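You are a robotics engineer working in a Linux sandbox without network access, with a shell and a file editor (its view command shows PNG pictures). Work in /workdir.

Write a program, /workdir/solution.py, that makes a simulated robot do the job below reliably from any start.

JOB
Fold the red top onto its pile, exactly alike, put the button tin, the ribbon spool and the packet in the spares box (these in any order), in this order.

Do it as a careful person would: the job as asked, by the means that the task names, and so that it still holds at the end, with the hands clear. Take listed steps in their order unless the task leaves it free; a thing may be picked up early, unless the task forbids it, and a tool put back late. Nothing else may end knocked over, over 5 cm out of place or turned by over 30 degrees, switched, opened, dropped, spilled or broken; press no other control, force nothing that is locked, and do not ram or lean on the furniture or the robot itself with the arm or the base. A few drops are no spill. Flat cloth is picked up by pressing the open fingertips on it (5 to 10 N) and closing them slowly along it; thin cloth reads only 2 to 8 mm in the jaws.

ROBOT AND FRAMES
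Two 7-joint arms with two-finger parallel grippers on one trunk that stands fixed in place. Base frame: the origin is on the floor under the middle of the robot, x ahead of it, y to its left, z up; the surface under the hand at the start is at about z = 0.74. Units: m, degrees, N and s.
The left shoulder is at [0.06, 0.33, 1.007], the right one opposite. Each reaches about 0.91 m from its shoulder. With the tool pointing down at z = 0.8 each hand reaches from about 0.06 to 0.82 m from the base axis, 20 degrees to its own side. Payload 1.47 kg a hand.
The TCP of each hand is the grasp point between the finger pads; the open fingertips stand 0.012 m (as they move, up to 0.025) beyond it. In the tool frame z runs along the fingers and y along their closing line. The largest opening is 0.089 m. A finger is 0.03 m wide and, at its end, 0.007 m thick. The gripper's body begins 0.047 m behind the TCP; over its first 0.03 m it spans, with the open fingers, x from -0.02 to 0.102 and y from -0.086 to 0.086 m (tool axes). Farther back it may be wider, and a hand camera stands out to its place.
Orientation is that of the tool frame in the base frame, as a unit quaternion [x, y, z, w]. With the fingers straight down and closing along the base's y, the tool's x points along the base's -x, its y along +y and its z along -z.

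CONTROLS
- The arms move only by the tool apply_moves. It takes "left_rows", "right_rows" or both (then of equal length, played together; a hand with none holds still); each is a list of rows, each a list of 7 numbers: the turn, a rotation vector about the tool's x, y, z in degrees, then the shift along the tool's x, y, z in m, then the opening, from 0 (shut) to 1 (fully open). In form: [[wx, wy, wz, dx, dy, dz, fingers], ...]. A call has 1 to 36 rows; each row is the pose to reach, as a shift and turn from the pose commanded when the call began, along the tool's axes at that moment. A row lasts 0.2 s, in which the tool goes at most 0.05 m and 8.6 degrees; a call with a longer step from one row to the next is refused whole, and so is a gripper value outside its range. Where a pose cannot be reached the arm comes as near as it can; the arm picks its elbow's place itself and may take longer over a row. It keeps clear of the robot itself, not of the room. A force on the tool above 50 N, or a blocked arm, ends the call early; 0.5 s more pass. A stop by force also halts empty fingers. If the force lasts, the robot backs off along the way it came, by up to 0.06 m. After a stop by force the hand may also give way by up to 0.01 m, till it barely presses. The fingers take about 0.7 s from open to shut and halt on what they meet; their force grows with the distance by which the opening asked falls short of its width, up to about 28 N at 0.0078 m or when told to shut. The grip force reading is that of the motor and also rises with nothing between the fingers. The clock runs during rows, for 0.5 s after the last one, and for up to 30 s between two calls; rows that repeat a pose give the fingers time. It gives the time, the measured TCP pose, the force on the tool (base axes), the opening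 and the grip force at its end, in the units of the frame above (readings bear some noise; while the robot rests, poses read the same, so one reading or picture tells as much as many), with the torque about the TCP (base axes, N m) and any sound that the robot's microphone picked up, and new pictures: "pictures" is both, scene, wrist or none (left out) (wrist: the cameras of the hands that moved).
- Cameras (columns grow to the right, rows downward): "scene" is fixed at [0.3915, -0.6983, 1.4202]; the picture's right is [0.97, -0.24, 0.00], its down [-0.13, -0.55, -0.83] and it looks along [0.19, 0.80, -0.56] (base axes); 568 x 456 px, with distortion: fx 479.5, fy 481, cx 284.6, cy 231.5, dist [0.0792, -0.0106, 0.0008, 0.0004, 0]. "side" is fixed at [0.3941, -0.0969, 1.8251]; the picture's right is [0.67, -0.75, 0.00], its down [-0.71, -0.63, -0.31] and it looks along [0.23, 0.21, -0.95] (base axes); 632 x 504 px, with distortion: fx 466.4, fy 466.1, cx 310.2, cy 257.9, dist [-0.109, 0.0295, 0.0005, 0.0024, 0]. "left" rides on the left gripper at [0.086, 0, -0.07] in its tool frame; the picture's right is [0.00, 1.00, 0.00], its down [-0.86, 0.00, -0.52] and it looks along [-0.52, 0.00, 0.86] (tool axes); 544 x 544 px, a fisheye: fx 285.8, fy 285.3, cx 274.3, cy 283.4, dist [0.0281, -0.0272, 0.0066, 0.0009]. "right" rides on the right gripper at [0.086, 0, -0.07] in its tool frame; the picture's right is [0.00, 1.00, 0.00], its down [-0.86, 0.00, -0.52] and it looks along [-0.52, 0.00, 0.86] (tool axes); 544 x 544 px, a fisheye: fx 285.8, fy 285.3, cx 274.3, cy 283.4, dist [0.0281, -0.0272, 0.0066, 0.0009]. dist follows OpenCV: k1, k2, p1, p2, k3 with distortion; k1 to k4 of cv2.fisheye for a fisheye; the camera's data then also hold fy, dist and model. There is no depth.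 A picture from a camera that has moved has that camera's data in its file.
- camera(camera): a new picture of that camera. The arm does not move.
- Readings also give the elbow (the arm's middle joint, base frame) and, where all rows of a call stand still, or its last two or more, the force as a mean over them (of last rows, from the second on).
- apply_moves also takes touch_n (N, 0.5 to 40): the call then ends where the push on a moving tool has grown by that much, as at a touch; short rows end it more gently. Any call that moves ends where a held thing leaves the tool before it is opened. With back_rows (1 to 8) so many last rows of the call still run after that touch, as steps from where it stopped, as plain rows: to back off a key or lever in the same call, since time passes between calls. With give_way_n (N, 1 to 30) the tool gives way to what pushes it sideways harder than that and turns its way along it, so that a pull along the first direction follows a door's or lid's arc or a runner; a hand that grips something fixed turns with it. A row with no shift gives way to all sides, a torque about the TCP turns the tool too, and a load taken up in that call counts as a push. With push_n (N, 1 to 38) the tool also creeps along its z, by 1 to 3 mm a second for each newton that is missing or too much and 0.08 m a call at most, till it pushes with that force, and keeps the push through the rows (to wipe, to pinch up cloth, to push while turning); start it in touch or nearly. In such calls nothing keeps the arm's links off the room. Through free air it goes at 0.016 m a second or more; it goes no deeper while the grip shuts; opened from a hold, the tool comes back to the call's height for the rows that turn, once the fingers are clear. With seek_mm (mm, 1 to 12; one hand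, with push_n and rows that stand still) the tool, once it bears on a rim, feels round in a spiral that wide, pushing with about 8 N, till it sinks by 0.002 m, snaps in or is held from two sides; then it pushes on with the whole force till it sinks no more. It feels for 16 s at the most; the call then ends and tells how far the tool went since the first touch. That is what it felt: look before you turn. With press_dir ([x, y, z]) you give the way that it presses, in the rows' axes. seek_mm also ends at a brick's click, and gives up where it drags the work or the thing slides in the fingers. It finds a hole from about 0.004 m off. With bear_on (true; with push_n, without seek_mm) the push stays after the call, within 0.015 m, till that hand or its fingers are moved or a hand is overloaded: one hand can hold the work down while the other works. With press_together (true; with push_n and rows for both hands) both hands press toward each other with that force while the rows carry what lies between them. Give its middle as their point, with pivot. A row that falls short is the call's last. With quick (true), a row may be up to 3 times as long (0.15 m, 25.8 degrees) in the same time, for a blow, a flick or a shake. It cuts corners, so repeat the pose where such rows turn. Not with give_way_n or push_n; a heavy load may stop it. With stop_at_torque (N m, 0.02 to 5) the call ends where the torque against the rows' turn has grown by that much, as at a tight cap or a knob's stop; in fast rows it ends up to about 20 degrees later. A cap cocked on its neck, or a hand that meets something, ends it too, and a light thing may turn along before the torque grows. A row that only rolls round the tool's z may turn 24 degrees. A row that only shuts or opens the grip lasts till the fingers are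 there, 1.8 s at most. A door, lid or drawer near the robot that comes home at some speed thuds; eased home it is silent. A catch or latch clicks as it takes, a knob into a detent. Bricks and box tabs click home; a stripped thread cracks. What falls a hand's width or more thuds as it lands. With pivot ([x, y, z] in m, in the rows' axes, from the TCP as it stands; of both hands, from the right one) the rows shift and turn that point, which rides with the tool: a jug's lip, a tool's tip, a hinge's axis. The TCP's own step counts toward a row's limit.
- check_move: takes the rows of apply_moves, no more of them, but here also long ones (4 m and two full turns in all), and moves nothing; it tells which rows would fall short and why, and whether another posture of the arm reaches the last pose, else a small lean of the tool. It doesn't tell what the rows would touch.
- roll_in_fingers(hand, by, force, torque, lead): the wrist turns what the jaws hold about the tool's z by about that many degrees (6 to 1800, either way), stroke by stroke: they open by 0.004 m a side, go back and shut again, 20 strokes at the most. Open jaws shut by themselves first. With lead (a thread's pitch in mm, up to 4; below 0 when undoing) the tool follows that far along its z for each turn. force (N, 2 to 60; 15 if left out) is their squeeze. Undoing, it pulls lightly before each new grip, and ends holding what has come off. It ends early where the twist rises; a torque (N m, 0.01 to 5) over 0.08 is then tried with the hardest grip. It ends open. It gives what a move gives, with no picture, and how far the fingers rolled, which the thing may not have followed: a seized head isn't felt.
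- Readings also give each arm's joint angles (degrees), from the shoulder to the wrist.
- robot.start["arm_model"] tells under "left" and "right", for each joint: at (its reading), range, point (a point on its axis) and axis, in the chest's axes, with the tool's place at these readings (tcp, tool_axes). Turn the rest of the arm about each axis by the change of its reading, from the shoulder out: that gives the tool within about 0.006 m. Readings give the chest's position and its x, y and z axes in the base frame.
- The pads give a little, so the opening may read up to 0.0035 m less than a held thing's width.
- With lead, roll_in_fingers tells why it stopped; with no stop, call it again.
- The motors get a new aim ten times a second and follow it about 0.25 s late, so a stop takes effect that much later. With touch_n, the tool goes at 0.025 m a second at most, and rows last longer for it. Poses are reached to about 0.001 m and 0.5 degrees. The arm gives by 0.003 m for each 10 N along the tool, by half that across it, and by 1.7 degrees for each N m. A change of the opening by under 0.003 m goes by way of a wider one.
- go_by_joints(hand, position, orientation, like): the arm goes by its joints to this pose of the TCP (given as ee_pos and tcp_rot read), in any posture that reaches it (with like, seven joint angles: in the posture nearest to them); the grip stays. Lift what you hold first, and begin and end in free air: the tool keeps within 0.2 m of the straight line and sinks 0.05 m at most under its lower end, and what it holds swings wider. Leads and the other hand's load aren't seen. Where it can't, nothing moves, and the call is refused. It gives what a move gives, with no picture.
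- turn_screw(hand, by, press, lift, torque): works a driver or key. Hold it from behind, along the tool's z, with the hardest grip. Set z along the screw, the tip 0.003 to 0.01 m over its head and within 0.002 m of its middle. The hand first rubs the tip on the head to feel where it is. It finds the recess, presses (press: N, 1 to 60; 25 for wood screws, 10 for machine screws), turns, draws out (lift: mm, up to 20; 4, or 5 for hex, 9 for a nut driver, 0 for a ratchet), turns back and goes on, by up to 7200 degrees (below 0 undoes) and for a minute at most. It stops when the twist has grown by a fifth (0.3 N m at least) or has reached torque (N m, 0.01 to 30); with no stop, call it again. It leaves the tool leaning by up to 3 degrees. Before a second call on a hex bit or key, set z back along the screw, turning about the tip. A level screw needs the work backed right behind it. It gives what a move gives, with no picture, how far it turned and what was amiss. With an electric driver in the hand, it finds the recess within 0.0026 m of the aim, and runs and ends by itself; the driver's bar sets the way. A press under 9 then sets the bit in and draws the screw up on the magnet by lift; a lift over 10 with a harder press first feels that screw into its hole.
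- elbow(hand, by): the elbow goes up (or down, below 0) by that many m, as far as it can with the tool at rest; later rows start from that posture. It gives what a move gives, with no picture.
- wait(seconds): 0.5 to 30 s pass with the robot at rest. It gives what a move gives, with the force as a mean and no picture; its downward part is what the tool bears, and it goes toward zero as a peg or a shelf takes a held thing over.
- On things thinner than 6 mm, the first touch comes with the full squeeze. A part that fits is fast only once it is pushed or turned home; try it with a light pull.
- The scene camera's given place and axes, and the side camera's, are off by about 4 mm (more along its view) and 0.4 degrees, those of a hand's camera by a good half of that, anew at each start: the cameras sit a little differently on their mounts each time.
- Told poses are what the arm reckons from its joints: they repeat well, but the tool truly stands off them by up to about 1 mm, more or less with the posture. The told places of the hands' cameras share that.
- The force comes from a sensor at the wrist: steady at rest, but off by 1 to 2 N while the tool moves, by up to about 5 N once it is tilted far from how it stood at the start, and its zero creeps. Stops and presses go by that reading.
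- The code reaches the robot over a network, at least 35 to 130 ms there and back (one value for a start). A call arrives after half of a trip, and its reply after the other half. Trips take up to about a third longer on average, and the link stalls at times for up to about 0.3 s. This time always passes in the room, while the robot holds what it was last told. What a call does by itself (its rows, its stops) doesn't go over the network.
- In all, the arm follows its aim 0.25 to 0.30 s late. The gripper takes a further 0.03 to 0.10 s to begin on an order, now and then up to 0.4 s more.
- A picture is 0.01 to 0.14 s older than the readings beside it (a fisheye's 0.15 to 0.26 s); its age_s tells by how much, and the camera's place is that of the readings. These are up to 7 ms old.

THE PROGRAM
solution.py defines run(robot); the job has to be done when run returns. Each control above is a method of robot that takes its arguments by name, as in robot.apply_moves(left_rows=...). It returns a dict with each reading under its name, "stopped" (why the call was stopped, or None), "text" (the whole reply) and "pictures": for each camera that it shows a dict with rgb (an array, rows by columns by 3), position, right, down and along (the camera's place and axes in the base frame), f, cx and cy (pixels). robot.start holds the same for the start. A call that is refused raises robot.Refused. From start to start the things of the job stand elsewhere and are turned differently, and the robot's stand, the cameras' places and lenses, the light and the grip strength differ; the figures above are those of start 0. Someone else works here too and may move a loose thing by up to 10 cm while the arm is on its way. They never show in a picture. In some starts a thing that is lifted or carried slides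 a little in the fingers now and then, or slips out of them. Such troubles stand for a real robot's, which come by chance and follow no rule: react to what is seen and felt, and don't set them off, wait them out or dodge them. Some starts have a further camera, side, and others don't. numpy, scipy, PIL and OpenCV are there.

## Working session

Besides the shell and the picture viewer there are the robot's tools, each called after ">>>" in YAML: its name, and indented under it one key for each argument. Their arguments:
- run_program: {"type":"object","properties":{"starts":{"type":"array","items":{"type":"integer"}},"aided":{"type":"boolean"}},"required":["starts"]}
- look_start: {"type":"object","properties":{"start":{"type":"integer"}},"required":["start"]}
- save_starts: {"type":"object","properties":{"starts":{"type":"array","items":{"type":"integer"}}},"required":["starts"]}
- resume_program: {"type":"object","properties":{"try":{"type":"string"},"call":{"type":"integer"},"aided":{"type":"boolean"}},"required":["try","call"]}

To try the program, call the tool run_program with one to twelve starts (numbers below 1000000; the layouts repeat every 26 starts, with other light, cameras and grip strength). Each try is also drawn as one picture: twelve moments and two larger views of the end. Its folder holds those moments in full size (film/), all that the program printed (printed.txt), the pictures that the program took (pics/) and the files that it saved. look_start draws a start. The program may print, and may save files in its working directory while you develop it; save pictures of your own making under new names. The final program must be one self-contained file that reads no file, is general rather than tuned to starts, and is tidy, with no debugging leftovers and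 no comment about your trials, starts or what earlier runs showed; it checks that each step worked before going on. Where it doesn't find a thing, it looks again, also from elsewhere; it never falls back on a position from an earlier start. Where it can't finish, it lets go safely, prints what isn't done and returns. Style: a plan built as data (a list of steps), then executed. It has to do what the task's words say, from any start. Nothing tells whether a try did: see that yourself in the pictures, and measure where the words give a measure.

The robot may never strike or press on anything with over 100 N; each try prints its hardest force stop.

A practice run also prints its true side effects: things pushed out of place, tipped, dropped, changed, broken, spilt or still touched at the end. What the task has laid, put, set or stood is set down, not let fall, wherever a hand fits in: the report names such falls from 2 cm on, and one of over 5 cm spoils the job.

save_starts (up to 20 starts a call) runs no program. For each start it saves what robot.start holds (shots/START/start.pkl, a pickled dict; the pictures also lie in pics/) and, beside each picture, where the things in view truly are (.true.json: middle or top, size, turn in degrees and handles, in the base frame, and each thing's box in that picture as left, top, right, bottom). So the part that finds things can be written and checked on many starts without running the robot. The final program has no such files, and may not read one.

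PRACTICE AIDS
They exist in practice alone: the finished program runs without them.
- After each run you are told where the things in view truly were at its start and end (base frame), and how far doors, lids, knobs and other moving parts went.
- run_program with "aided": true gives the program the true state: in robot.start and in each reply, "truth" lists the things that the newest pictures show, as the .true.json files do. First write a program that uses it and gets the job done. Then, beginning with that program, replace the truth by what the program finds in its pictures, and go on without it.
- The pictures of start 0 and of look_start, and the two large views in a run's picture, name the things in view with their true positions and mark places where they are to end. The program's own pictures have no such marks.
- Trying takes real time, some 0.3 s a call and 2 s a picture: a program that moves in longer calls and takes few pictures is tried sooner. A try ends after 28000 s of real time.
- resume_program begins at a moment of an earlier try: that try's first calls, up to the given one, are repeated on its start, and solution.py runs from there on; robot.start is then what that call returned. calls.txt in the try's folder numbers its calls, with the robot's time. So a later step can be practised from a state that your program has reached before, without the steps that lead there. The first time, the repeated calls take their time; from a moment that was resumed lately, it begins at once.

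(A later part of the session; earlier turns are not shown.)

View /workdir/dev/a.png

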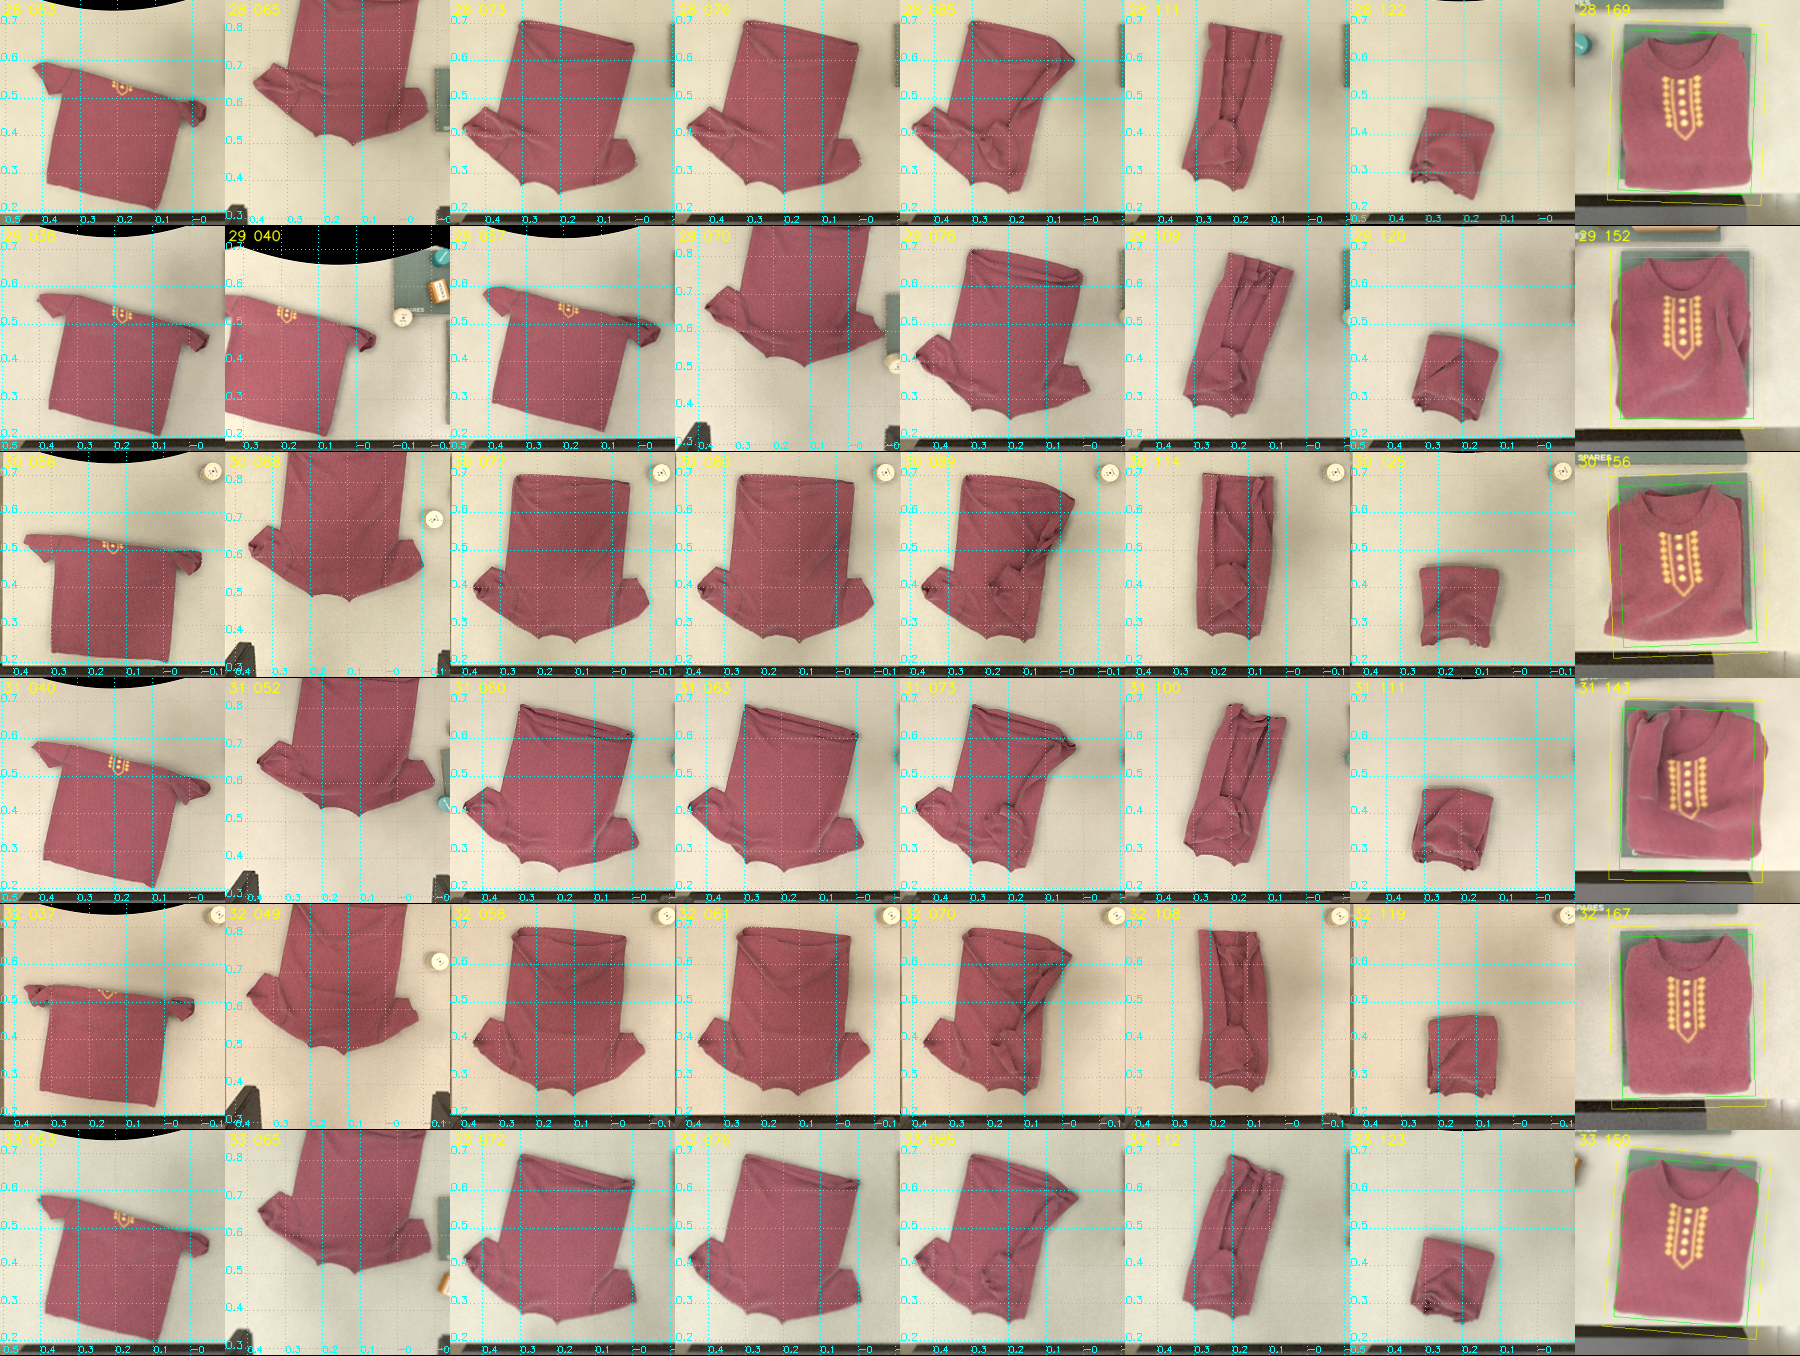

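View /workdir/dev/b.png

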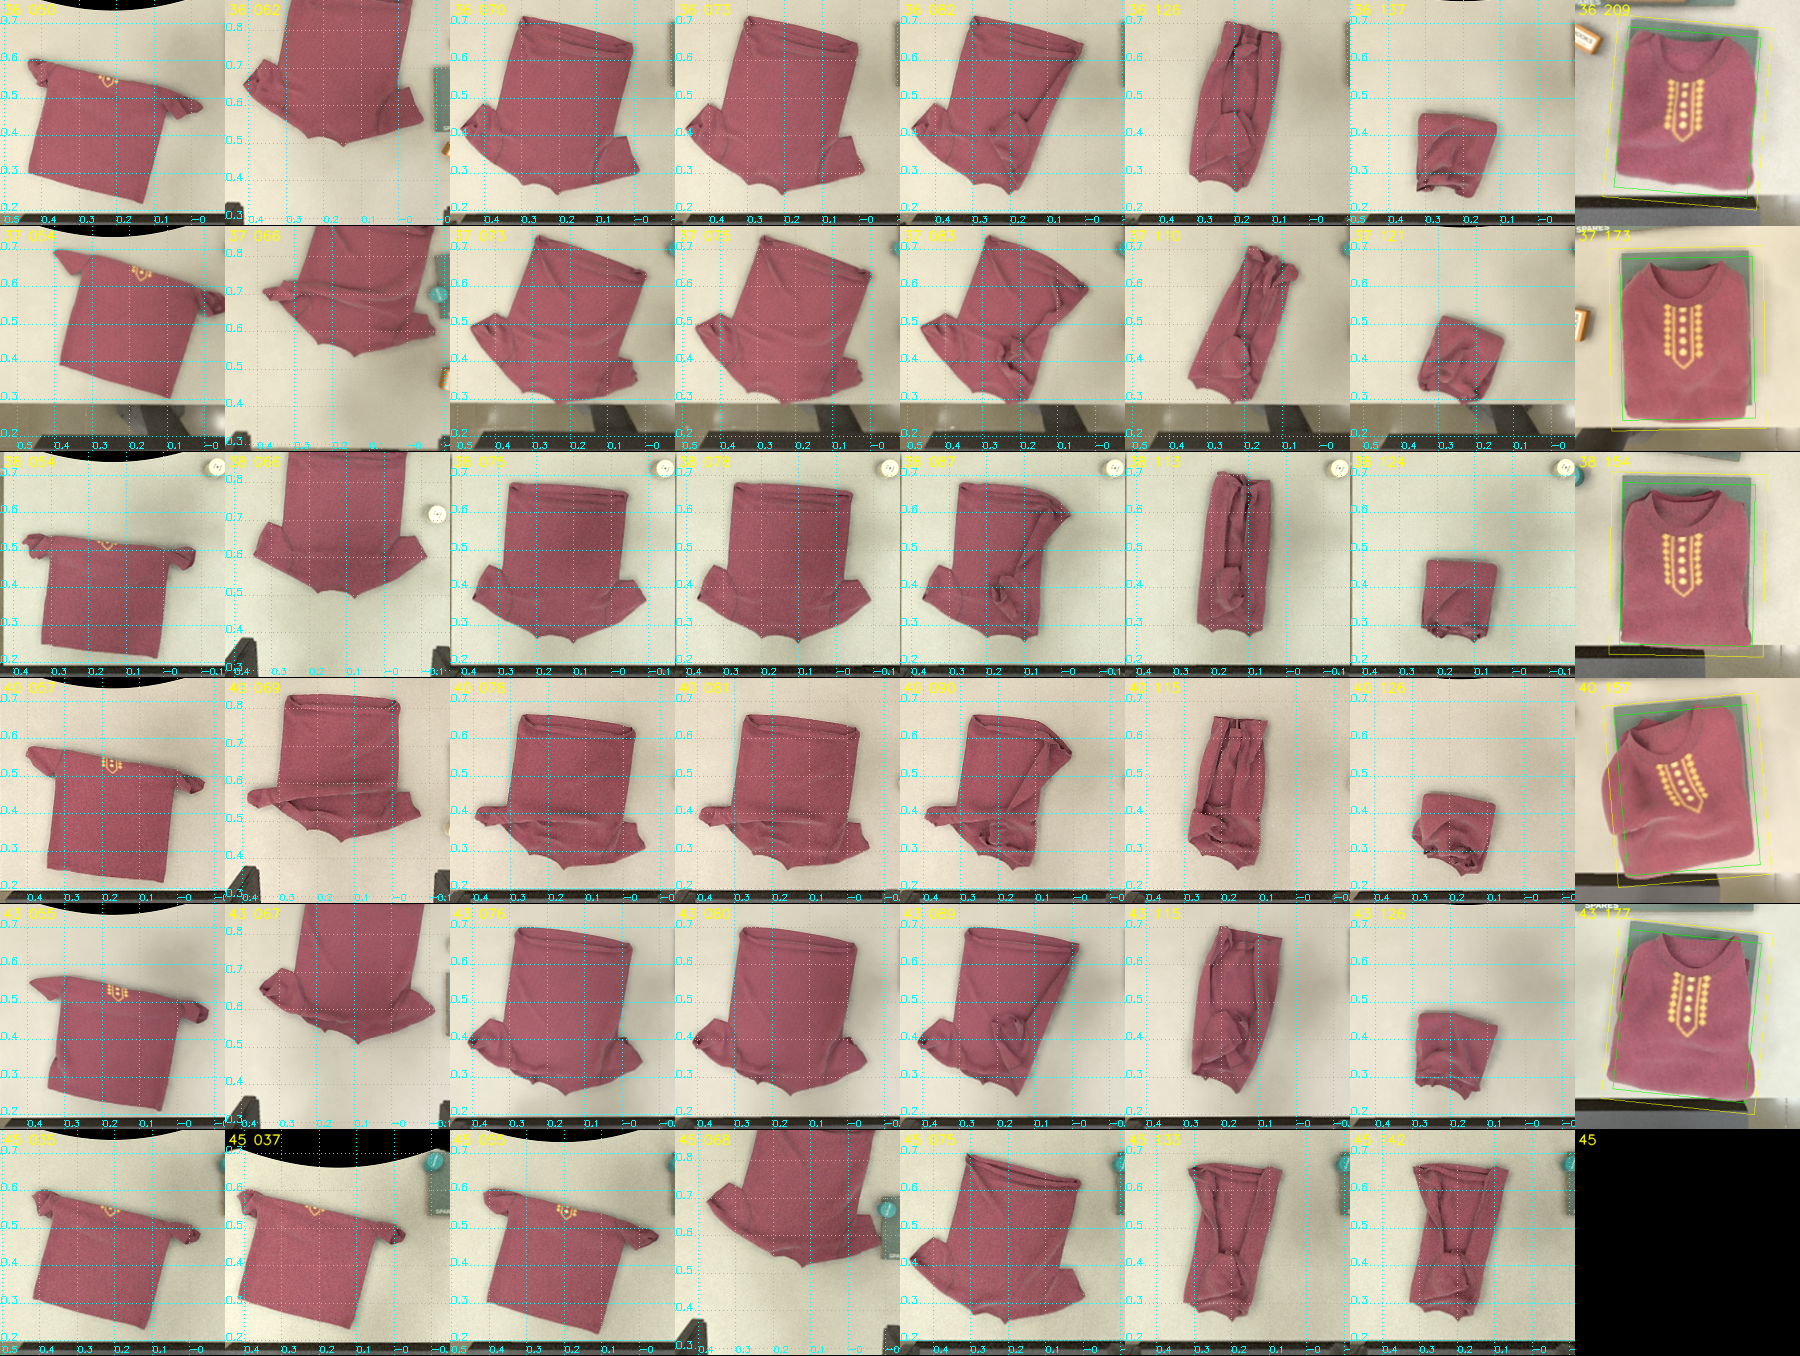

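```bash
cd /workdir/dev; ls; wc -l c1_base.py c1b_things.py c3_spares.py c2_cloth.py c4_plan.py hook.py e19.py; cat c1_base.py
```

```text
a.png
b.png
c1_base.py
c1b_things.py
c2_cloth.py
c3_spares.py
c4_plan.py
crop.py
dig.py
e19.py
fake.py
fin.py
geo.py
hem.py
hook.py
keys.py
kin.py
lib.py
log.txt
mk.sh
mkkeys.py
mont.py
old
ov.py
piles.py
show.py
t_col.py
t_heap.py
t_on.py
t_pile.py
t_things.py
x1.py
  301 c1_base.py
   97 c1b_things.py
  180 c3_spares.py
  361 c2_cloth.py
   52 c4_plan.py
   47 hook.py
   24 e19.py
 1062 total
"""Fold the red top onto its pile, then put the three spares into the spares box."""
import math
from collections import namedtuple
from contextlib import suppress
from itertools import chain, product

import cv2
import numpy as np
from scipy import ndimage
from scipy.spatial.transform import Rotation

TABLE = 0.74
HANDS = ("left", "right")
SIDE = {"left": 1, "right": -1}
SHOULDER = {hand: np.array([0.06, 0.33 * side, 1.007]) for hand, side in SIDE.items()}
JAW = 0.089  # largest opening
TIP = 0.024  # the shut fingertips stand this far beyond the TCP
KEEP = math.nan  # in a waypoint: leave this number as it is


class Trouble(Exception):
    """A step did not go as planned."""


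# ---------------------------------------------------------------- geometry

def unit(degrees):
    return np.array([math.cos(math.radians(degrees)), math.sin(math.radians(degrees))])


def heading(vector):
    return math.degrees(math.atan2(vector[1], vector[0]))


def length(vector):
    return float(np.linalg.norm(vector))


def turned(vector, degrees):
    return length(vector) * unit(heading(vector) + degrees)


def wrap(degrees, period=360):
    return (degrees + period / 2) % period - period / 2


def pose(xy=(KEEP, KEEP), z=KEEP, yaw=KEEP, lean=(KEEP, KEEP), grip=KEEP):
    """A hand's pose: fingertip place, turn about the vertical, lean of the fingers, opening.

    At yaw 180 the fingers close along y and the camera is on the far side.
    The lean is a horizontal vector, in degrees, toward which the fingers point.
    """
    return np.array([*xy, z, yaw, *lean, grip], float)


def rotation(state):
    tilt = Rotation.from_rotvec([state[5], -state[4], 0], degrees=True)
    return tilt * Rotation.from_euler("z", state[3], degrees=True) * Rotation.from_quat([0, 1, 0, 0])


def tcp(state):
    return state[:3] - rotation(state).apply([0, 0, TIP])


def clearance(state):
    """How far the lowest corner of the fingertips lies under the pose's point."""
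    half = state[6] * JAW / 2
    short = 0.054 - math.sqrt(0.055 ** 2 - (half - 0.009) ** 2)
    corners = [[a * 0.011, b * (half + 0.004), -short] for a in (-1, 1) for b in (-1, 1)]
    return -rotation(state).apply(corners)[:, 2].min()


def raised(states, rise=0.0):
    """These hands' poses, lifted till the lowest corner of each is that far over the pose's point."""
    return {hand: state + pose((0, 0), clearance(state) + rise, 0, (0, 0), 0) for hand, state in states.items()}


def misfit(hand, state):
    """By how much a pose has the wrist too near to the shoulder, and by how much too far from it."""
    along = rotation(state).apply([0, 0, 1])
    arm = state[:3] - (TIP + 0.247) * along - SHOULDER[hand]
    stretch = math.hypot(arm @ along, length(arm - (arm @ along) * along) - 0.076)
    return max(0, 0.215 - length(arm)), max(0, stretch - 0.625)


def reach(hand, xy, z, yaw, lean=(0, 0), grip=KEEP, level=False):
    """That pose, leaning as much more or less as the arm needs.

    With level, both fingertips stay at one height, and the hand turns if that is not enough.
    """
    out = unit(heading(xy - SHOULDER[hand][:2]))

    def leaning(more, swing):
        way = unit(yaw + swing) * np.sign(unit(yaw + swing) @ out) if level else out
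        return pose(xy, z, yaw + swing, turned(lean, swing) + more * way, grip)

    def strain(option):
        return sum(map(abs, option)) + 3000 * sum(misfit(hand, leaning(*option)))

    options = product(range(-10, 18, 2), range(-40, 41, 10)) if level else product(range(-20, 42, 2), [0])
    state = leaning(*min(options, key=strain)) if strain((0, 0)) > 0 else leaning(0, 0)
    state[:2] -= out * max(0, misfit(hand, state)[1] - 0.005) * 1.1
    return state


# ---------------------------------------------------------------- moving

class Arms:
    """Moves both hands through waypoints given in the base frame."""

    def __init__(self, robot):
        self.robot = robot
        self.reading = robot.start
        self.state = {}
        for hand in HANDS:
            width = self.width(hand)
            self.state[hand] = pose(grip=min(1.0, width / JAW) if width > 0.015 else 0.0)
            self.measure(hand)

    def width(self, hand):
        return self.reading[hand + "_gripper_width"]

    def force(self, hand):
        return np.array(self.reading[hand + "_wrist_force"])

    def measure(self, hand):
        turn = Rotation.from_quat(self.reading[hand + "_tcp_rot"])
        along = turn.apply([0, 0, 1])
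        place = self.reading[hand + "_ee_pos"] + TIP * along
        lean = math.degrees(math.acos(min(1.0, -along[2]))) * unit(heading(along))
        yaw = -(rotation(pose(yaw=0, lean=lean)).inv() * turn).as_rotvec(degrees=True)[2]
        about = heading(place - SHOULDER[hand]) + 180 + SIDE[hand] * self.reading[hand + "_joint angles"][6]
        self.state[hand] = pose(place[:2], place[2], about + wrap(yaw - about), lean, self.state[hand][6])

    def rows(self, hand, track):
        origin, back = tcp(self.state[hand]), rotation(self.state[hand]).inv()
        return [np.r_[(back * rotation(state)).as_rotvec(degrees=True), back.apply(tcp(state) - origin),
                      np.clip(state[6], 0, 1)].tolist() for state in track]

    def tracks(self, waypoints, speed, spin):
        now = {hand: self.state[hand] for hand in HANDS if any(hand in point for point in waypoints)}
        tracks = {hand: [] for hand in now}
        for point in waypoints:
            steps = {hand: np.nan_to_num(point.get(hand, pose()) - now[hand]) for hand in now}
            count = point.get("rows", 1)
            for step in steps.values():
                turn = math.hypot(abs(step[3]) + 0.4 * length(step[4:6]), length(step[4:6]))
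                count = max(count, math.ceil(length(step[:3]) / (0.2 * point.get("speed", speed))), math.ceil(turn / spin))
            for hand, step in steps.items():
                tracks[hand] += [now[hand] + step * (i + 1) / count for i in range(count)]
                now[hand] = tracks[hand][-1]
        return tracks

    def move(self, *waypoints, speed=0.22, **options):
        """Each waypoint maps hands to poses; "rows" and "speed" in it slow that stretch down."""
        tracks = self.tracks(waypoints, speed, 24 if options.get("quick") else 8)
        for first in range(0, max(map(len, tracks.values())), 36):
            part = {hand: track[first:first + 36] for hand, track in tracks.items()}
            rows = {hand + "_rows": self.rows(hand, track) for hand, track in part.items()}
            self.reading = self.robot.apply_moves(**rows, **options)
            stopped = self.reading["stopped"]
            missed = max(length(tcp(track[-1]) - self.reading[hand + "_ee_pos"]) for hand, track in part.items())
            for hand, track in part.items():
                self.state[hand] = track[-1].copy()
                if stopped or missed > 0.012 or "push_n" in options:
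                    self.measure(hand)
            if stopped and "touch_n" in options and "left the tool" not in stopped:
                return
            if stopped or (missed > 0.035 and "push_n" not in options):
                raise Trouble(stopped or "a hand fell short of its pose")

    def settle(self, hand, goal):
        """Go to a pose in free air by the joints, which also brings the elbow back upright."""
        side, bearing = SIDE[hand], heading(goal[:2] - SHOULDER[hand][:2])
        try:
            self.reading = self.robot.go_by_joints(
                hand=hand, position=tcp(goal).tolist(), orientation=rotation(goal).as_quat().tolist(),
                like=[-side * bearing, -10, 0, 110, 0, 80, side * (goal[3] - 180 - bearing)])
            self.measure(hand)
        except self.robot.Refused:
            self.move({hand: goal})

    def rise(self, z):
        low = {hand: reach(hand, state[:2], z, state[3], state[4:6]) for hand, state in self.state.items() if state[2] < z}
        if low:
            self.move(low)

    def lift_off(self):
        """Open both hands a little and raise them."""
        for _ in range(3):
            with suppress(Trouble):
                self.move({hand: pose(z=state[2] + 0.005, grip=min(1, self.width(hand) / JAW + 0.12))
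                           for hand, state in self.state.items()})
                return self.rise(0.9)

    def let_go(self):
        """Set down whatever is held, and lift the hands off."""
        holding = [hand for hand in HANDS if self.state[hand][6] == 0 and self.width(hand) > 0.001]
        if holding:
            with suppress(Trouble):
                self.move({hand: pose(z=TABLE + 0.004) for hand in holding}, speed=0.1, touch_n=3)
        self.lift_off()

    def touch(self, hand, slow_from, lowest):
        """Go down till the hand meets something; tells the height of its fingertips then."""
        self.move({hand: pose(z=slow_from), "speed": 0.025}, {hand: pose(z=lowest), "speed": 0.01}, touch_n=3)
        return self.state[hand][2] - clearance(self.state[hand])

    def picture(self, hand):
        return self.robot.camera(camera=hand)["pictures"][hand]

    def look(self, hand, xy, z=1.13):
        """A picture from above a place, with the other hand out of the way."""
        goals = {arm: parked(arm) for arm in HANDS if arm != hand} | {hand: reach(hand, xy, z, 180, grip=1)}
        self.rise(0.9)
        for arm, goal in goals.items():
            if abs(self.reading[arm + "_joint angles"][2]) > 40:
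                self.settle(arm, goal)
        if not all(np.allclose(self.state[arm], goal) for arm, goal in goals.items()):
            self.move(goals, {hand: pose()})
        return self.picture(hand)


def parked(hand):
    return pose((0.44, 0.3 * SIDE[hand]), 1.05, 180, (0, 0), 1)


# ---------------------------------------------------------------- seeing

def project(picture, points):
    """Pixel places of base-frame points; far outside the picture where they aren't in view."""
    rays = np.asarray(points, float) - picture["position"]
    x, y, z = (rays @ np.asarray(picture[axis]) for axis in ("right", "down", "along"))
    radius = np.hypot(x, y) + 1e-12
    angle = np.arctan2(radius, z)
    scale = angle * np.polyval([*picture["dist"][3::-1], 1], angle ** 2) / radius
    pixels = np.stack([picture["f"] * scale * x + picture["cx"], picture["fy"] * scale * y + picture["cy"]], -1)
    return np.where(angle[..., None] < 1.2, pixels, -99).astype(np.float32)


def sample(picture, xy, z):
    """The picture's colours at a grid of places on the level z."""
    pixels = project(picture, np.dstack([xy, np.broadcast_to(z, xy.shape[:2])]))
    return cv2.remap(picture["rgb"].astype(np.float32), pixels[..., 0], pixels[..., 1], cv2.INTER_LINEAR)


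def grid(x_range, y_range, step):
    return np.dstack(np.meshgrid(np.arange(*x_range, step), np.arange(*y_range, step), indexing="ij"))


def table_colour(picture):
    colours = sample(picture, grid((0.3, 0.95), (-0.6, 0.42), 0.01), TABLE).reshape(-1, 3)
    colours = colours[colours.min(1) > 0]
    return np.median(colours[colours[:, 1] >= np.median(colours[:, 1])], axis=0)


def tints(picture, xy, z):
    """Colours as shares of the table's, which takes out the light and the camera's cast."""
    return sample(picture, xy, z) / table_colour(picture)


def red_patches(picture, z=TABLE + 0.004, x_range=(0.1, 0.96), y_range=(-0.65, 0.68), step=0.002):
    """The places covered by each piece of red cloth, as it would lie on the level z; largest first."""
    xy = grid(x_range, y_range, step)
    red, green, blue = np.moveaxis(cv2.GaussianBlur(tints(picture, xy, z), (0, 0), 0.7), -1, 0)
    mask = (red > 1.5 * green + 0.02) & (blue > 0.97 * green)
    labels, count = ndimage.label(ndimage.binary_opening(ndimage.binary_fill_holes(mask)))
    patches = [xy[labels == label] for label in range(1, count + 1)]
    return sorted((patch for patch in patches if len(patch) * step ** 2 > 0.008), key=len, reverse=True)


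def farthest(points, way):
    """The point that lies farthest in a direction."""
    reach_out = points @ way
    return points[reach_out > reach_out.max() - 0.002].mean(0)


def table_edges(picture):
    """The table's near edge (x) and its left edge (y)."""
    xy = grid((0.1, 0.75), (0.0, 0.75), 0.003)
    light = tints(picture, xy, TABLE)[..., 1]
    along = np.percentile(light[:, :130], 85, axis=1)
    across = np.median(light[80:], axis=0)
    near = np.argmax(along[3:90] - along[:87]) + 2
    left = np.argmax(across[120:-3] - across[123:]) + 121
    return xy[near, 0, 0], xy[0, left, 1]


def heap_ends(patch):
    """The two places of a heap that lie farthest apart, the nearer one first."""
    hull = cv2.convexHull(patch.astype(np.float32))[:, 0].astype(float)
    spans = np.linalg.norm(hull[:, None] - hull, axis=2)
    return sorted(hull[list(np.unravel_index(spans.argmax(), spans.shape))], key=lambda end: end[0])


def pattern(picture, patch, z):
    """The places on a piece of red cloth where its yellow print shows."""
    places = patch[None, np.linalg.norm(patch - patch.mean(0), axis=1) < 0.085]
    red, green, blue = tints(picture, places, z)[0].T
    return places[0, (green > 1.25 * blue) & (red > 1.4 * blue)]
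```

```bash
cd /workdir/dev; cat c2_cloth.py
```

```text
# ---------------------------------------------------------------- the red top

V = {}
Nip = namedtuple("Nip", "anchor outward yaw lean")  # where the inner finger stays, and the way to the outer one
UPRIGHT = np.zeros(2)


class Flat:
    """A top that lies flat: u runs from its shoulders to its hem, v to the left of its middle line."""

    def __init__(self, patch, angle=0):
        self.patch, self.origin, self.angle = patch, patch.mean(0), angle
        self.align(0, 0)

    def align(self, slope, shift):
        """Move the middle line, and measure the cloth along it."""
        self.origin = self.origin + shift * unit(self.angle + 90)
        self.angle += math.degrees(math.atan(slope))
        self.u, self.v = unit(self.angle), unit(self.angle + 90)
        u, v = (self.patch - self.origin) @ self.u, (self.patch - self.origin) @ self.v
        if abs(v).min() > 0.01:
            raise Trouble("the red top doesn't lie straight")
        neck, hem = np.percentile(u[abs(v) < 0.08], [0, 100])
        self.origin, self.length, self.points = self.origin + neck * self.u, hem - neck, np.c_[u - neck, v]

    def centred(self, first, last):
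        """With the middle line between the sides, along a stretch given in shares of the length."""
        for _ in range(2):
            self.align(*(self.line(1, first, last) + self.line(-1, first, last)) / 2)
        return self

    def at(self, u, v):
        return self.origin + u * self.u + v * self.v

    def edge(self, side, u, within=0.003):
        """How far the cloth reaches out to one side."""
        return np.max(side * self.points[abs(self.points[:, 0] - u) < within, 1], initial=0)

    def ends(self, v):
        """Where the cloth begins and ends, from the shoulders."""
        cut = self.points[abs(self.points[:, 1] - v) < 0.002, 0]
        return np.min(cut, initial=self.length), np.max(cut, initial=0)

    def line(self, side, first, last):
        """Slope and offset of one side's edge."""
        cuts = self.length * np.linspace(first, last, 12)
        return np.polyfit(cuts, [side * self.edge(side, u) for u in cuts], 1)

    def collar(self):
        """The middle of the notch that the collar makes in the outline, and its depth."""
        cuts = np.arange(-0.11, 0.11, 0.002)
        outline = np.minimum([self.ends(v)[0] for v in cuts], 0.06)

        def depth(pair):
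            return outline[pair[0] + 8:pair[1] - 7].mean() - outline[list(pair)].mean()

        pair = max(((middle - half, middle + half) for middle in range(42, 69) for half in range(21, 30)), key=depth)
        return cuts[list(pair)].mean(), depth(pair)


def sleeve_end(points, way):
    """The middle of a sleeve, a finger's bite from its end."""
    return points[abs(points @ way - (points @ way).max() + 0.033) < 0.003].mean(0)


class Top:
    """The steps that take the red top from a heap to its pile. Each check measures the top for the next step."""

    def __init__(self, arms, table):
        self.arms, self.table = arms, table
        self.heap = self.near = self.neck = self.slant = self.flat = self.packet = self.offset = None

    def note(self, *a):
        pass

    def survey(self):
        """Find the pile, and choose a lane on the table whose far end both hands reach."""
        for hand in reversed(HANDS):
            self.arms.settle(hand, parked(hand))
        self.table.find_pile()
        picture = self.arms.look("left", (0.45, 0.25))
        self.near, left = table_edges(picture)
        self.neck = np.array([max(self.near + 0.01, 0.255), min(left - 0.28, 0.28)])
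        self.slant = heading((0.6, 0.1 - self.neck[1]))
        self.heap = self.cloth(picture).mean(0)
        self.note("lane", self.near, left, self.neck, self.slant)

    def is_found(self):
        return self.heap is not None and self.table.find_all()

    def lane(self, x):
        return self.neck + (x - self.neck[0]) * unit(self.slant) / unit(self.slant)[0]

    def needs(self, xy, margin=0.0):
        """Whether places lie where the top is going to be handled."""
        width = np.interp((xy - self.neck) @ unit(self.slant), (0.4, 0.5), (0.29, 0.195))
        return (((xy - self.neck) @ unit(self.slant - 90) < width + margin)
                | (np.linalg.norm(xy - self.heap, axis=-1) < 0.17 + margin))

    def cloth(self, picture, height=0.004):
        """The places that the top covers, by this picture or else by others."""
        for picture in chain([picture], self.table.views()):
            for patch in red_patches(picture, TABLE + height):
                if length(patch.mean(0) - self.table.pile.xy) > 0.2:
                    return patch
        raise Trouble("the red top isn't in view")

    def see(self, x=0.5, height=0.004):
        patch = self.cloth(self.arms.look("left", self.lane(x)), height)
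        self.note("look")
        return patch

    def nip(self, nips, opening=0.5, height=0.004, least=0.001):
        """Press the open fingertips on the cloth and draw the outer one up to the inner one."""
        arms, gap = self.arms, opening * JAW / 2
        down = {hand: reach(hand, nip.anchor + nip.outward * gap, TABLE + height, nip.yaw, nip.lean, opening, True)
                for hand, nip in nips.items()}
        above = {hand: reach(hand, state[:2], TABLE + 0.14, state[3], state[4:6], opening) for hand, state in down.items()}
        shut = {hand: pose(down[hand][:2] - gap * turned(nip.outward, down[hand][3] - nip.yaw), grip=0)
                for hand, nip in nips.items()}
        arms.move(above, raised(down, 0.016), {**raised(down), "rows": 2})
        arms.move({"rows": 3, **{hand: pose() for hand in nips}}, {"rows": 5, **shut}, push_n=6)
        self.note("shut")
        if min(map(arms.width, nips)) < least:
            self.release({hand: nip.outward for hand, nip in nips.items()}, 0.015)
            raise Trouble("the fingers caught too little cloth")

    def release(self, ways, sweep, lift=0.004, opening=0.35):
        """Open with the inner finger still, stroke the pinched edge out flat, and rise."""
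        start, gap = {hand: self.arms.state[hand] for hand in ways}, opening * JAW / 2

        def away(distance, rise):
            return {hand: reach(hand, state[:2] + ways[hand] * distance, state[2] + rise, state[3], state[4:6], opening)
                    for hand, state in start.items()}

        self.note("release")
        self.arms.move(away(0, 0), {**away(gap + sweep, lift), "rows": 3}, away(gap + sweep, 0.1))

    def slide(self, place, start, goal, force=4):
        """Press the open fingertips on the cloth and take it along; place() gives the hands' poses."""
        down = place(*start)
        self.arms.move(raised(down, 0.1), raised(down, 0.016), {**raised(down), "rows": 2})
        self.arms.move({**raised(down), "rows": 3}, raised(place(*goal)), speed=0.1, push_n=force)
        self.note("slid")
        self.arms.lift_off()

    def spread(self):
        """Hang the top between the hands by its sleeve ends and draw it down onto the table."""
        arms, hang = self.arms, self.lane(0.42)
        outward = {hand: unit(self.slant + 90 * side) for hand, side in SIDE.items()}
        patch = self.cloth(arms.look("left", self.heap - (0.06, 0)))
        if np.ptp(patch @ outward["left"]) > 0.36:
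            nips = {hand: Nip(sleeve_end(patch, way), way, 180 + self.slant, UPRIGHT) for hand, way in outward.items()}
            yaws = {hand: 180 + self.slant for hand in HANDS}
        else:
            near, far = heap_ends(patch)
            line = heading(far - near)
            nips = {"left": Nip(near + turned((0.032, 0.013), line), unit(line + 225), line + 135, 20 * unit(line - 45)),
                    "right": Nip(far + turned((-0.032, 0.01), line), unit(line + 8), line + 98, 20 * unit(line + 98))}
            yaws = {"left": 60 + self.slant, "right": 220 + self.slant}
        span = nips["right"].anchor - nips["left"].anchor
        centre = nips["left"].anchor + span / 2

        def both(middle, z, half, share=1.0):
            arm = max(half, length(span) / 2 - 0.01) * unit((1 - share) * (180 + heading(span)) + share * (90 + self.slant))
            return {hand: reach(hand, middle + SIDE[hand] * arm, TABLE + z, (1 - share) * nip.yaw + share * yaws[hand],
                                (1 - share) * nip.lean) for hand, nip in nips.items()}

        def pull():
            return (arms.force("right") - arms.force("left"))[1]

        arms.move({hand: reach(hand, nip.anchor + 0.03 * nip.outward + (0, 0.1 * SIDE[hand]), 0.95, nip.yaw, nip.lean, 0.5)
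                   for hand, nip in nips.items()})
        self.nip(nips)
        arms.move(both(centre, 0.12, 0.11, 0.05), both(centre, 0.26, 0.15, 0.3),
                  both((centre + hang) / 2, 0.38, 0.18, 0.75), both(hang, 0.4, 0.2))
        slack = min(pull(), 2)
        for half in np.arange(0.212, 0.27, 0.006):
            arms.move(both(hang, 0.4, half))
            if pull() > slack + 2.5:
                break
        self.note("taut", half, slack, pull(), "scene")
        hem = self.lane(self.near - 0.155 * unit(self.slant)[1])
        way = [(-0.02, 0.36), (-0.02, 0.31), (0.06, 0.24), (0.18, 0.12), (0.275, 0.06), (0.305, 0.008)]
        arms.move(*[both(hem + u * unit(self.slant), z, half - 0.004) for u, z in way], speed=0.2)
        self.release(outward, 0.025, 0.01)

    def is_spread(self):
        """The body lies flat and face up, with the shoulders folded under it."""
        top = self.flat = Flat(self.see(0.42), 180 + self.slant).centred(0.45, 0.85)
        self.note("spread", top.origin, top.angle, top.length, top.edge(1, 0.18))
        return 0.26 < top.length < 0.345 and top.edge(1, 0.18) > 0.135

    def turn_over(self):
        """Turn the body off the shoulders like a page."""
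        top = self.flat
        ahead = -top.u
        hems = {hand: top.at(top.ends(-0.115 * side)[1] - V['bite'], -0.125 * side) for hand, side in SIDE.items()}
        nips = {hand: Nip(hems[hand], top.u, top.angle + 90 * side, 12 * side * top.v) for hand, side in SIDE.items()}
        page = np.mean([(top.origin - hem) @ ahead for hem in hems.values()])
        end = page + max(page, 0.275) + V['drag']
        while max(length(hem + end * ahead - SHOULDER[hand][:2]) for hand, hem in hems.items()) > V['limit']:
            end -= 0.005
        self.note("page", page, end)
        page = min(page, end / 2 - 0.015)

        def both(u, z):
            return raised({hand: reach(hand, nip.anchor + u * ahead, TABLE + z, nip.yaw, nip.lean * (1 - u / end), 0)
                           for hand, nip in nips.items()})

        for hand, nip in nips.items():
            self.arms.settle(hand, reach(hand, nip.anchor + 0.06 * ahead, 0.93, nip.yaw, nip.lean, 0.5))
        self.nip(nips)
        way = [(0.1, 0.2), (0.45, 0.62), (1, 0.82), (1.6, V['tail'])]
        self.arms.move(*[both(u * page, z * page) for u, z in way], both(end, 0.005), speed=0.2)
        self.release({hand: ahead for hand in HANDS}, 0.04, V['slift'])

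    def is_face_down(self, x=0.62):
        top = self.flat = Flat(self.see(x), self.slant).centred(0.55, 0.85)
        top.align(0, top.collar()[0])
        self.note("turned", top.origin, top.angle, top.length, top.collar()[1], top.edge(1, 0.3), top.edge(-1, 0.1, 0.1), top.edge(1, 0.1, 0.1))
        return top.length > 0.32 and min(top.edge(side, 0.08, 0.08) for side in (-1, 1)) > 0.18

    def drag(self, cuts, neck):
        """Slide the flat top till its collar lies at a place, pressing that far from its shoulders."""
        def place(origin, angle):
            return {hand: reach(hand, origin + turned((cuts[hand], 0.105 * side), angle), TABLE + 0.004,
                                180 + angle - 25 * side, grip=0.9, level=True) for hand, side in SIDE.items()}

        self.slide(place, (self.flat.origin, self.flat.angle), (neck, self.slant))

    def draw_near(self):
        self.drag({hand: self.flat.ends(0.105 * side)[0] + 0.018 for hand, side in SIDE.items()}, self.neck)

    def is_near(self):
        return self.is_face_down(0.5) and length(self.flat.origin - self.neck) < 0.06

    def smooth(self):
        """Pull out a pleat or a tucked collar: drag the top away by its hem, and back by its shoulders."""
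        if self.flat.length < V['smooth'] or self.flat.collar()[1] < 0.007:
            self.drag({hand: self.flat.length - 0.06 for hand in HANDS}, self.lane(0.41))
            if self.is_face_down():
                self.draw_near()

    def fold_in(self, side, anchor, target, rise, low, sweep):
        outward, yaw = side * self.flat.v, 180 + self.flat.angle
        self.nip({"left": Nip(anchor, outward, yaw, UPRIGHT)})
        self.arms.move(*[{"left": reach("left", anchor + (target - anchor) * share, TABLE + z, yaw, V['flean'] * share * outward)}
                         for share, z in ((0.4, 0.013 + rise), (0.56, 0.013 + rise), (1, low))])
        self.release({"left": -outward}, sweep)

    def fold_sleeve(self, side):
        """Lay one sleeve across the back, the left one over the right one; the side of the body follows it."""
        top, edge = self.flat, V['edge']
        u, v = sleeve_end(top.points[top.points[:, 0] < 0.26], (0, side))
        self.fold_in(side, top.at(u, v), top.at(u + V['down'], 2 * side * edge - v), 0.9 * (abs(v) - edge),
                     0.03 + 0.005 * side, V['fsweep'])

    def is_sleeve_in(self, side):
        top = self.flat = Flat(self.see(height=0.008), self.flat.angle)
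        if side < 0:
            top.align(*top.line(1, 0.55, 0.85) - (0, 0.155))
            top.align(0, top.collar()[0])
        else:
            top.centred(0.14, 0.48)
        self.note("side", top.origin, top.angle, np.array(top.collar()), np.array([[top.edge(s, u, 0.01) for u in (0.06, 0.13, 0.2, 0.3, 0.38)] for s in (-1, 1)]))
        return top.length > 0.33 and top.edge(side, 0.09, 0.09) < 0.125

    def hem_corner(self, side):
        top = self.flat
        return farthest(top.points[top.points[:, 0] > top.length - 0.12] * (1, side), unit(80))

    def fold_seam(self, side):
        """Bring in the corner of the hem if it didn't follow its sleeve."""
        top, (u, v) = self.flat, self.hem_corner(side)
        if v > 0.1:
            target = top.at(top.length - 0.045, side * np.interp(v, (0.095, 0.15), (0.078, V['starget'])))
            self.fold_in(side, top.at(u - V['sback'], side * (v - 0.034)), target, 0.03 + 0.3 * (v - 0.1), V['slow'], V['ssweep'])

    def is_seam_in(self, side):
        return self.is_sleeve_in(1) and self.hem_corner(side)[1] < 0.118

    def abreast(self, middle, z, angle, apart, grip=KEEP):
        """Both hands side by side, leaning toward each other, their fingers closing along the heading."""
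        left = unit(angle + 90)
        return {hand: reach(hand, middle + apart * side * left, z, 180 + 90 * side + angle, -12 * side * left, grip)
                for hand, side in SIDE.items()}

    def nip_end(self, middle, angle, apart, opening, least, pitch=0):
        """Take the far end of the folded cloth with both hands."""
        ahead, left = unit(angle), unit(angle + 90)
        above = self.abreast(middle, 0.95, angle, apart + 0.05, opening)
        self.arms.move({"left": above["left"]})
        self.arms.settle("right", above["right"])
        self.nip({hand: Nip(middle + apart * side * left, ahead, 180 + 90 * side + angle, pitch * ahead - 12 * side * left)
                  for hand, side in SIDE.items()}, opening, 0.005, least)

    def halve(self):
        """Lay the hem over onto the shoulders."""
        top, bite, fold = self.flat, 0.03, V['fold']
        right, left = (top.edge(side, top.length - 0.035) for side in (-1, 1))
        middle, apart = (left - right) / 2, max(0.052, (left + right) / 2 - 0.022)
        hem = np.median([top.ends(middle + v)[1] for v in (-0.04, 0, 0.04)])
        flap = hem - bite - fold
        self.nip_end(top.at(hem - bite, middle), top.angle, apart, 0.5, 0.002)
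        way = [(0.2 * flap, 0.75 * flap), (0.012 - 0.15 * flap, 0.8 * flap), (0.012 - 0.85 * flap, 0.035), (0.012 - flap, 0.014)]
        self.arms.move(*[self.abreast(top.at(fold + u, 0), TABLE + 0.012 + z, top.angle, min(apart, 0.064)) for u, z in way],
                       speed=0.15)
        self.release({hand: -top.u for hand in HANDS}, 0.02)

    def is_halved(self):
        self.packet = Flat(self.see(0.45, 0.014), self.flat.angle)
        return self.packet.length < 0.28

    def stack(self):
        """Hang the packet by its fold and draw it down onto the pile, which turns its front up."""
        self.table.find_pile()
        arms, pile, top, drop = self.arms, self.table.pile, self.packet, 0.203
        end = np.median([top.ends(v)[1] for v in (-0.05, 0, 0.05)])
        right, left = (top.edge(side, end - 0.03) for side in (-1, 1))
        fold, apart = top.at(end, (left - right) / 2), max(0.052, (left + right) / 2 - 0.022)
        front = fold - self.flat.at(0, self.flat.collar()[0] / 2)
        angle, ahead = heading(front), unit(pile.angle)
        self.note("packet", length(front), top.length, angle - top.angle, left + right)
        self.nip_end(fold - V['kbite'] * unit(angle), angle, apart, 0.7, 0.004, -6)
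        lift = [(0.07, TABLE + 0.06), (0.145, TABLE + 0.85 * drop), (0.145, pile.level + drop + 0.04)]
        arms.move(*[self.abreast(fold - back * unit(angle), z, angle, apart) for back, z in lift], speed=0.18)
        self.note("hang", "scene")
        goal = pile.xy - 0.5 * (length(front) - 0.205) * ahead + V['off']
        arms.move(self.abreast(goal + 0.15 * ahead, pile.level + drop + 0.035, pile.angle, apart), speed=0.2)
        way = [(0.15, drop - 0.012), (0.085, drop - 0.03), (0.008, drop - 0.095), (-0.056, 0.042), (-0.073, V['kend'])]
        arms.move(*[self.abreast(goal + x * ahead, pile.level + z, pile.angle, apart) for x, z in way], speed=0.12)
        self.release({hand: -ahead for hand in HANDS}, V['ksweep'], V['klift'])
        arms.move({"left": pose((0.42, 0.05), 1.02, 220, UPRIGHT), "right": reach("right", pile.xy - (0, 0.05), 1.0, 130)})

    def is_stacked(self):
        """The pile has grown, and its print shows on top."""
        pile, after = self.table.pile, self.table.view_pile(self.table.pile.xy)
        self.note("end", "scene", after.level - pile.level, len(after.pattern))
        if after.level < pile.level + 0.012 or len(after.pattern) < len(pile.pattern) / 2:
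            return False
        ahead, left = unit(pile.angle), unit(pile.angle + 90)
        along = (after.patch - pile.xy) @ ahead
        self.offset = (along.min() + along.max()) * ahead + (after.pattern.mean(0) - pile.pattern.mean(0)) @ left * left
        self.note("offset", self.offset, pile.outside(after.patch - pile.xy, pile.angle).max(), squareness(after.patch))
        return True

    def square_up(self):
        """Slide the packet on the pile if it lies off."""
        pile = self.table.pile

        def place(xy):
            return {"right": reach("right", xy, pile.level + 0.016, 180 + pile.angle, grip=0.9, level=True)}

        if length(self.offset) > 0.012:
            self.slide(place, [pile.xy + self.offset], [pile.xy])

    def is_square(self):
        return self.is_stacked() and length(self.offset) < 0.025
```

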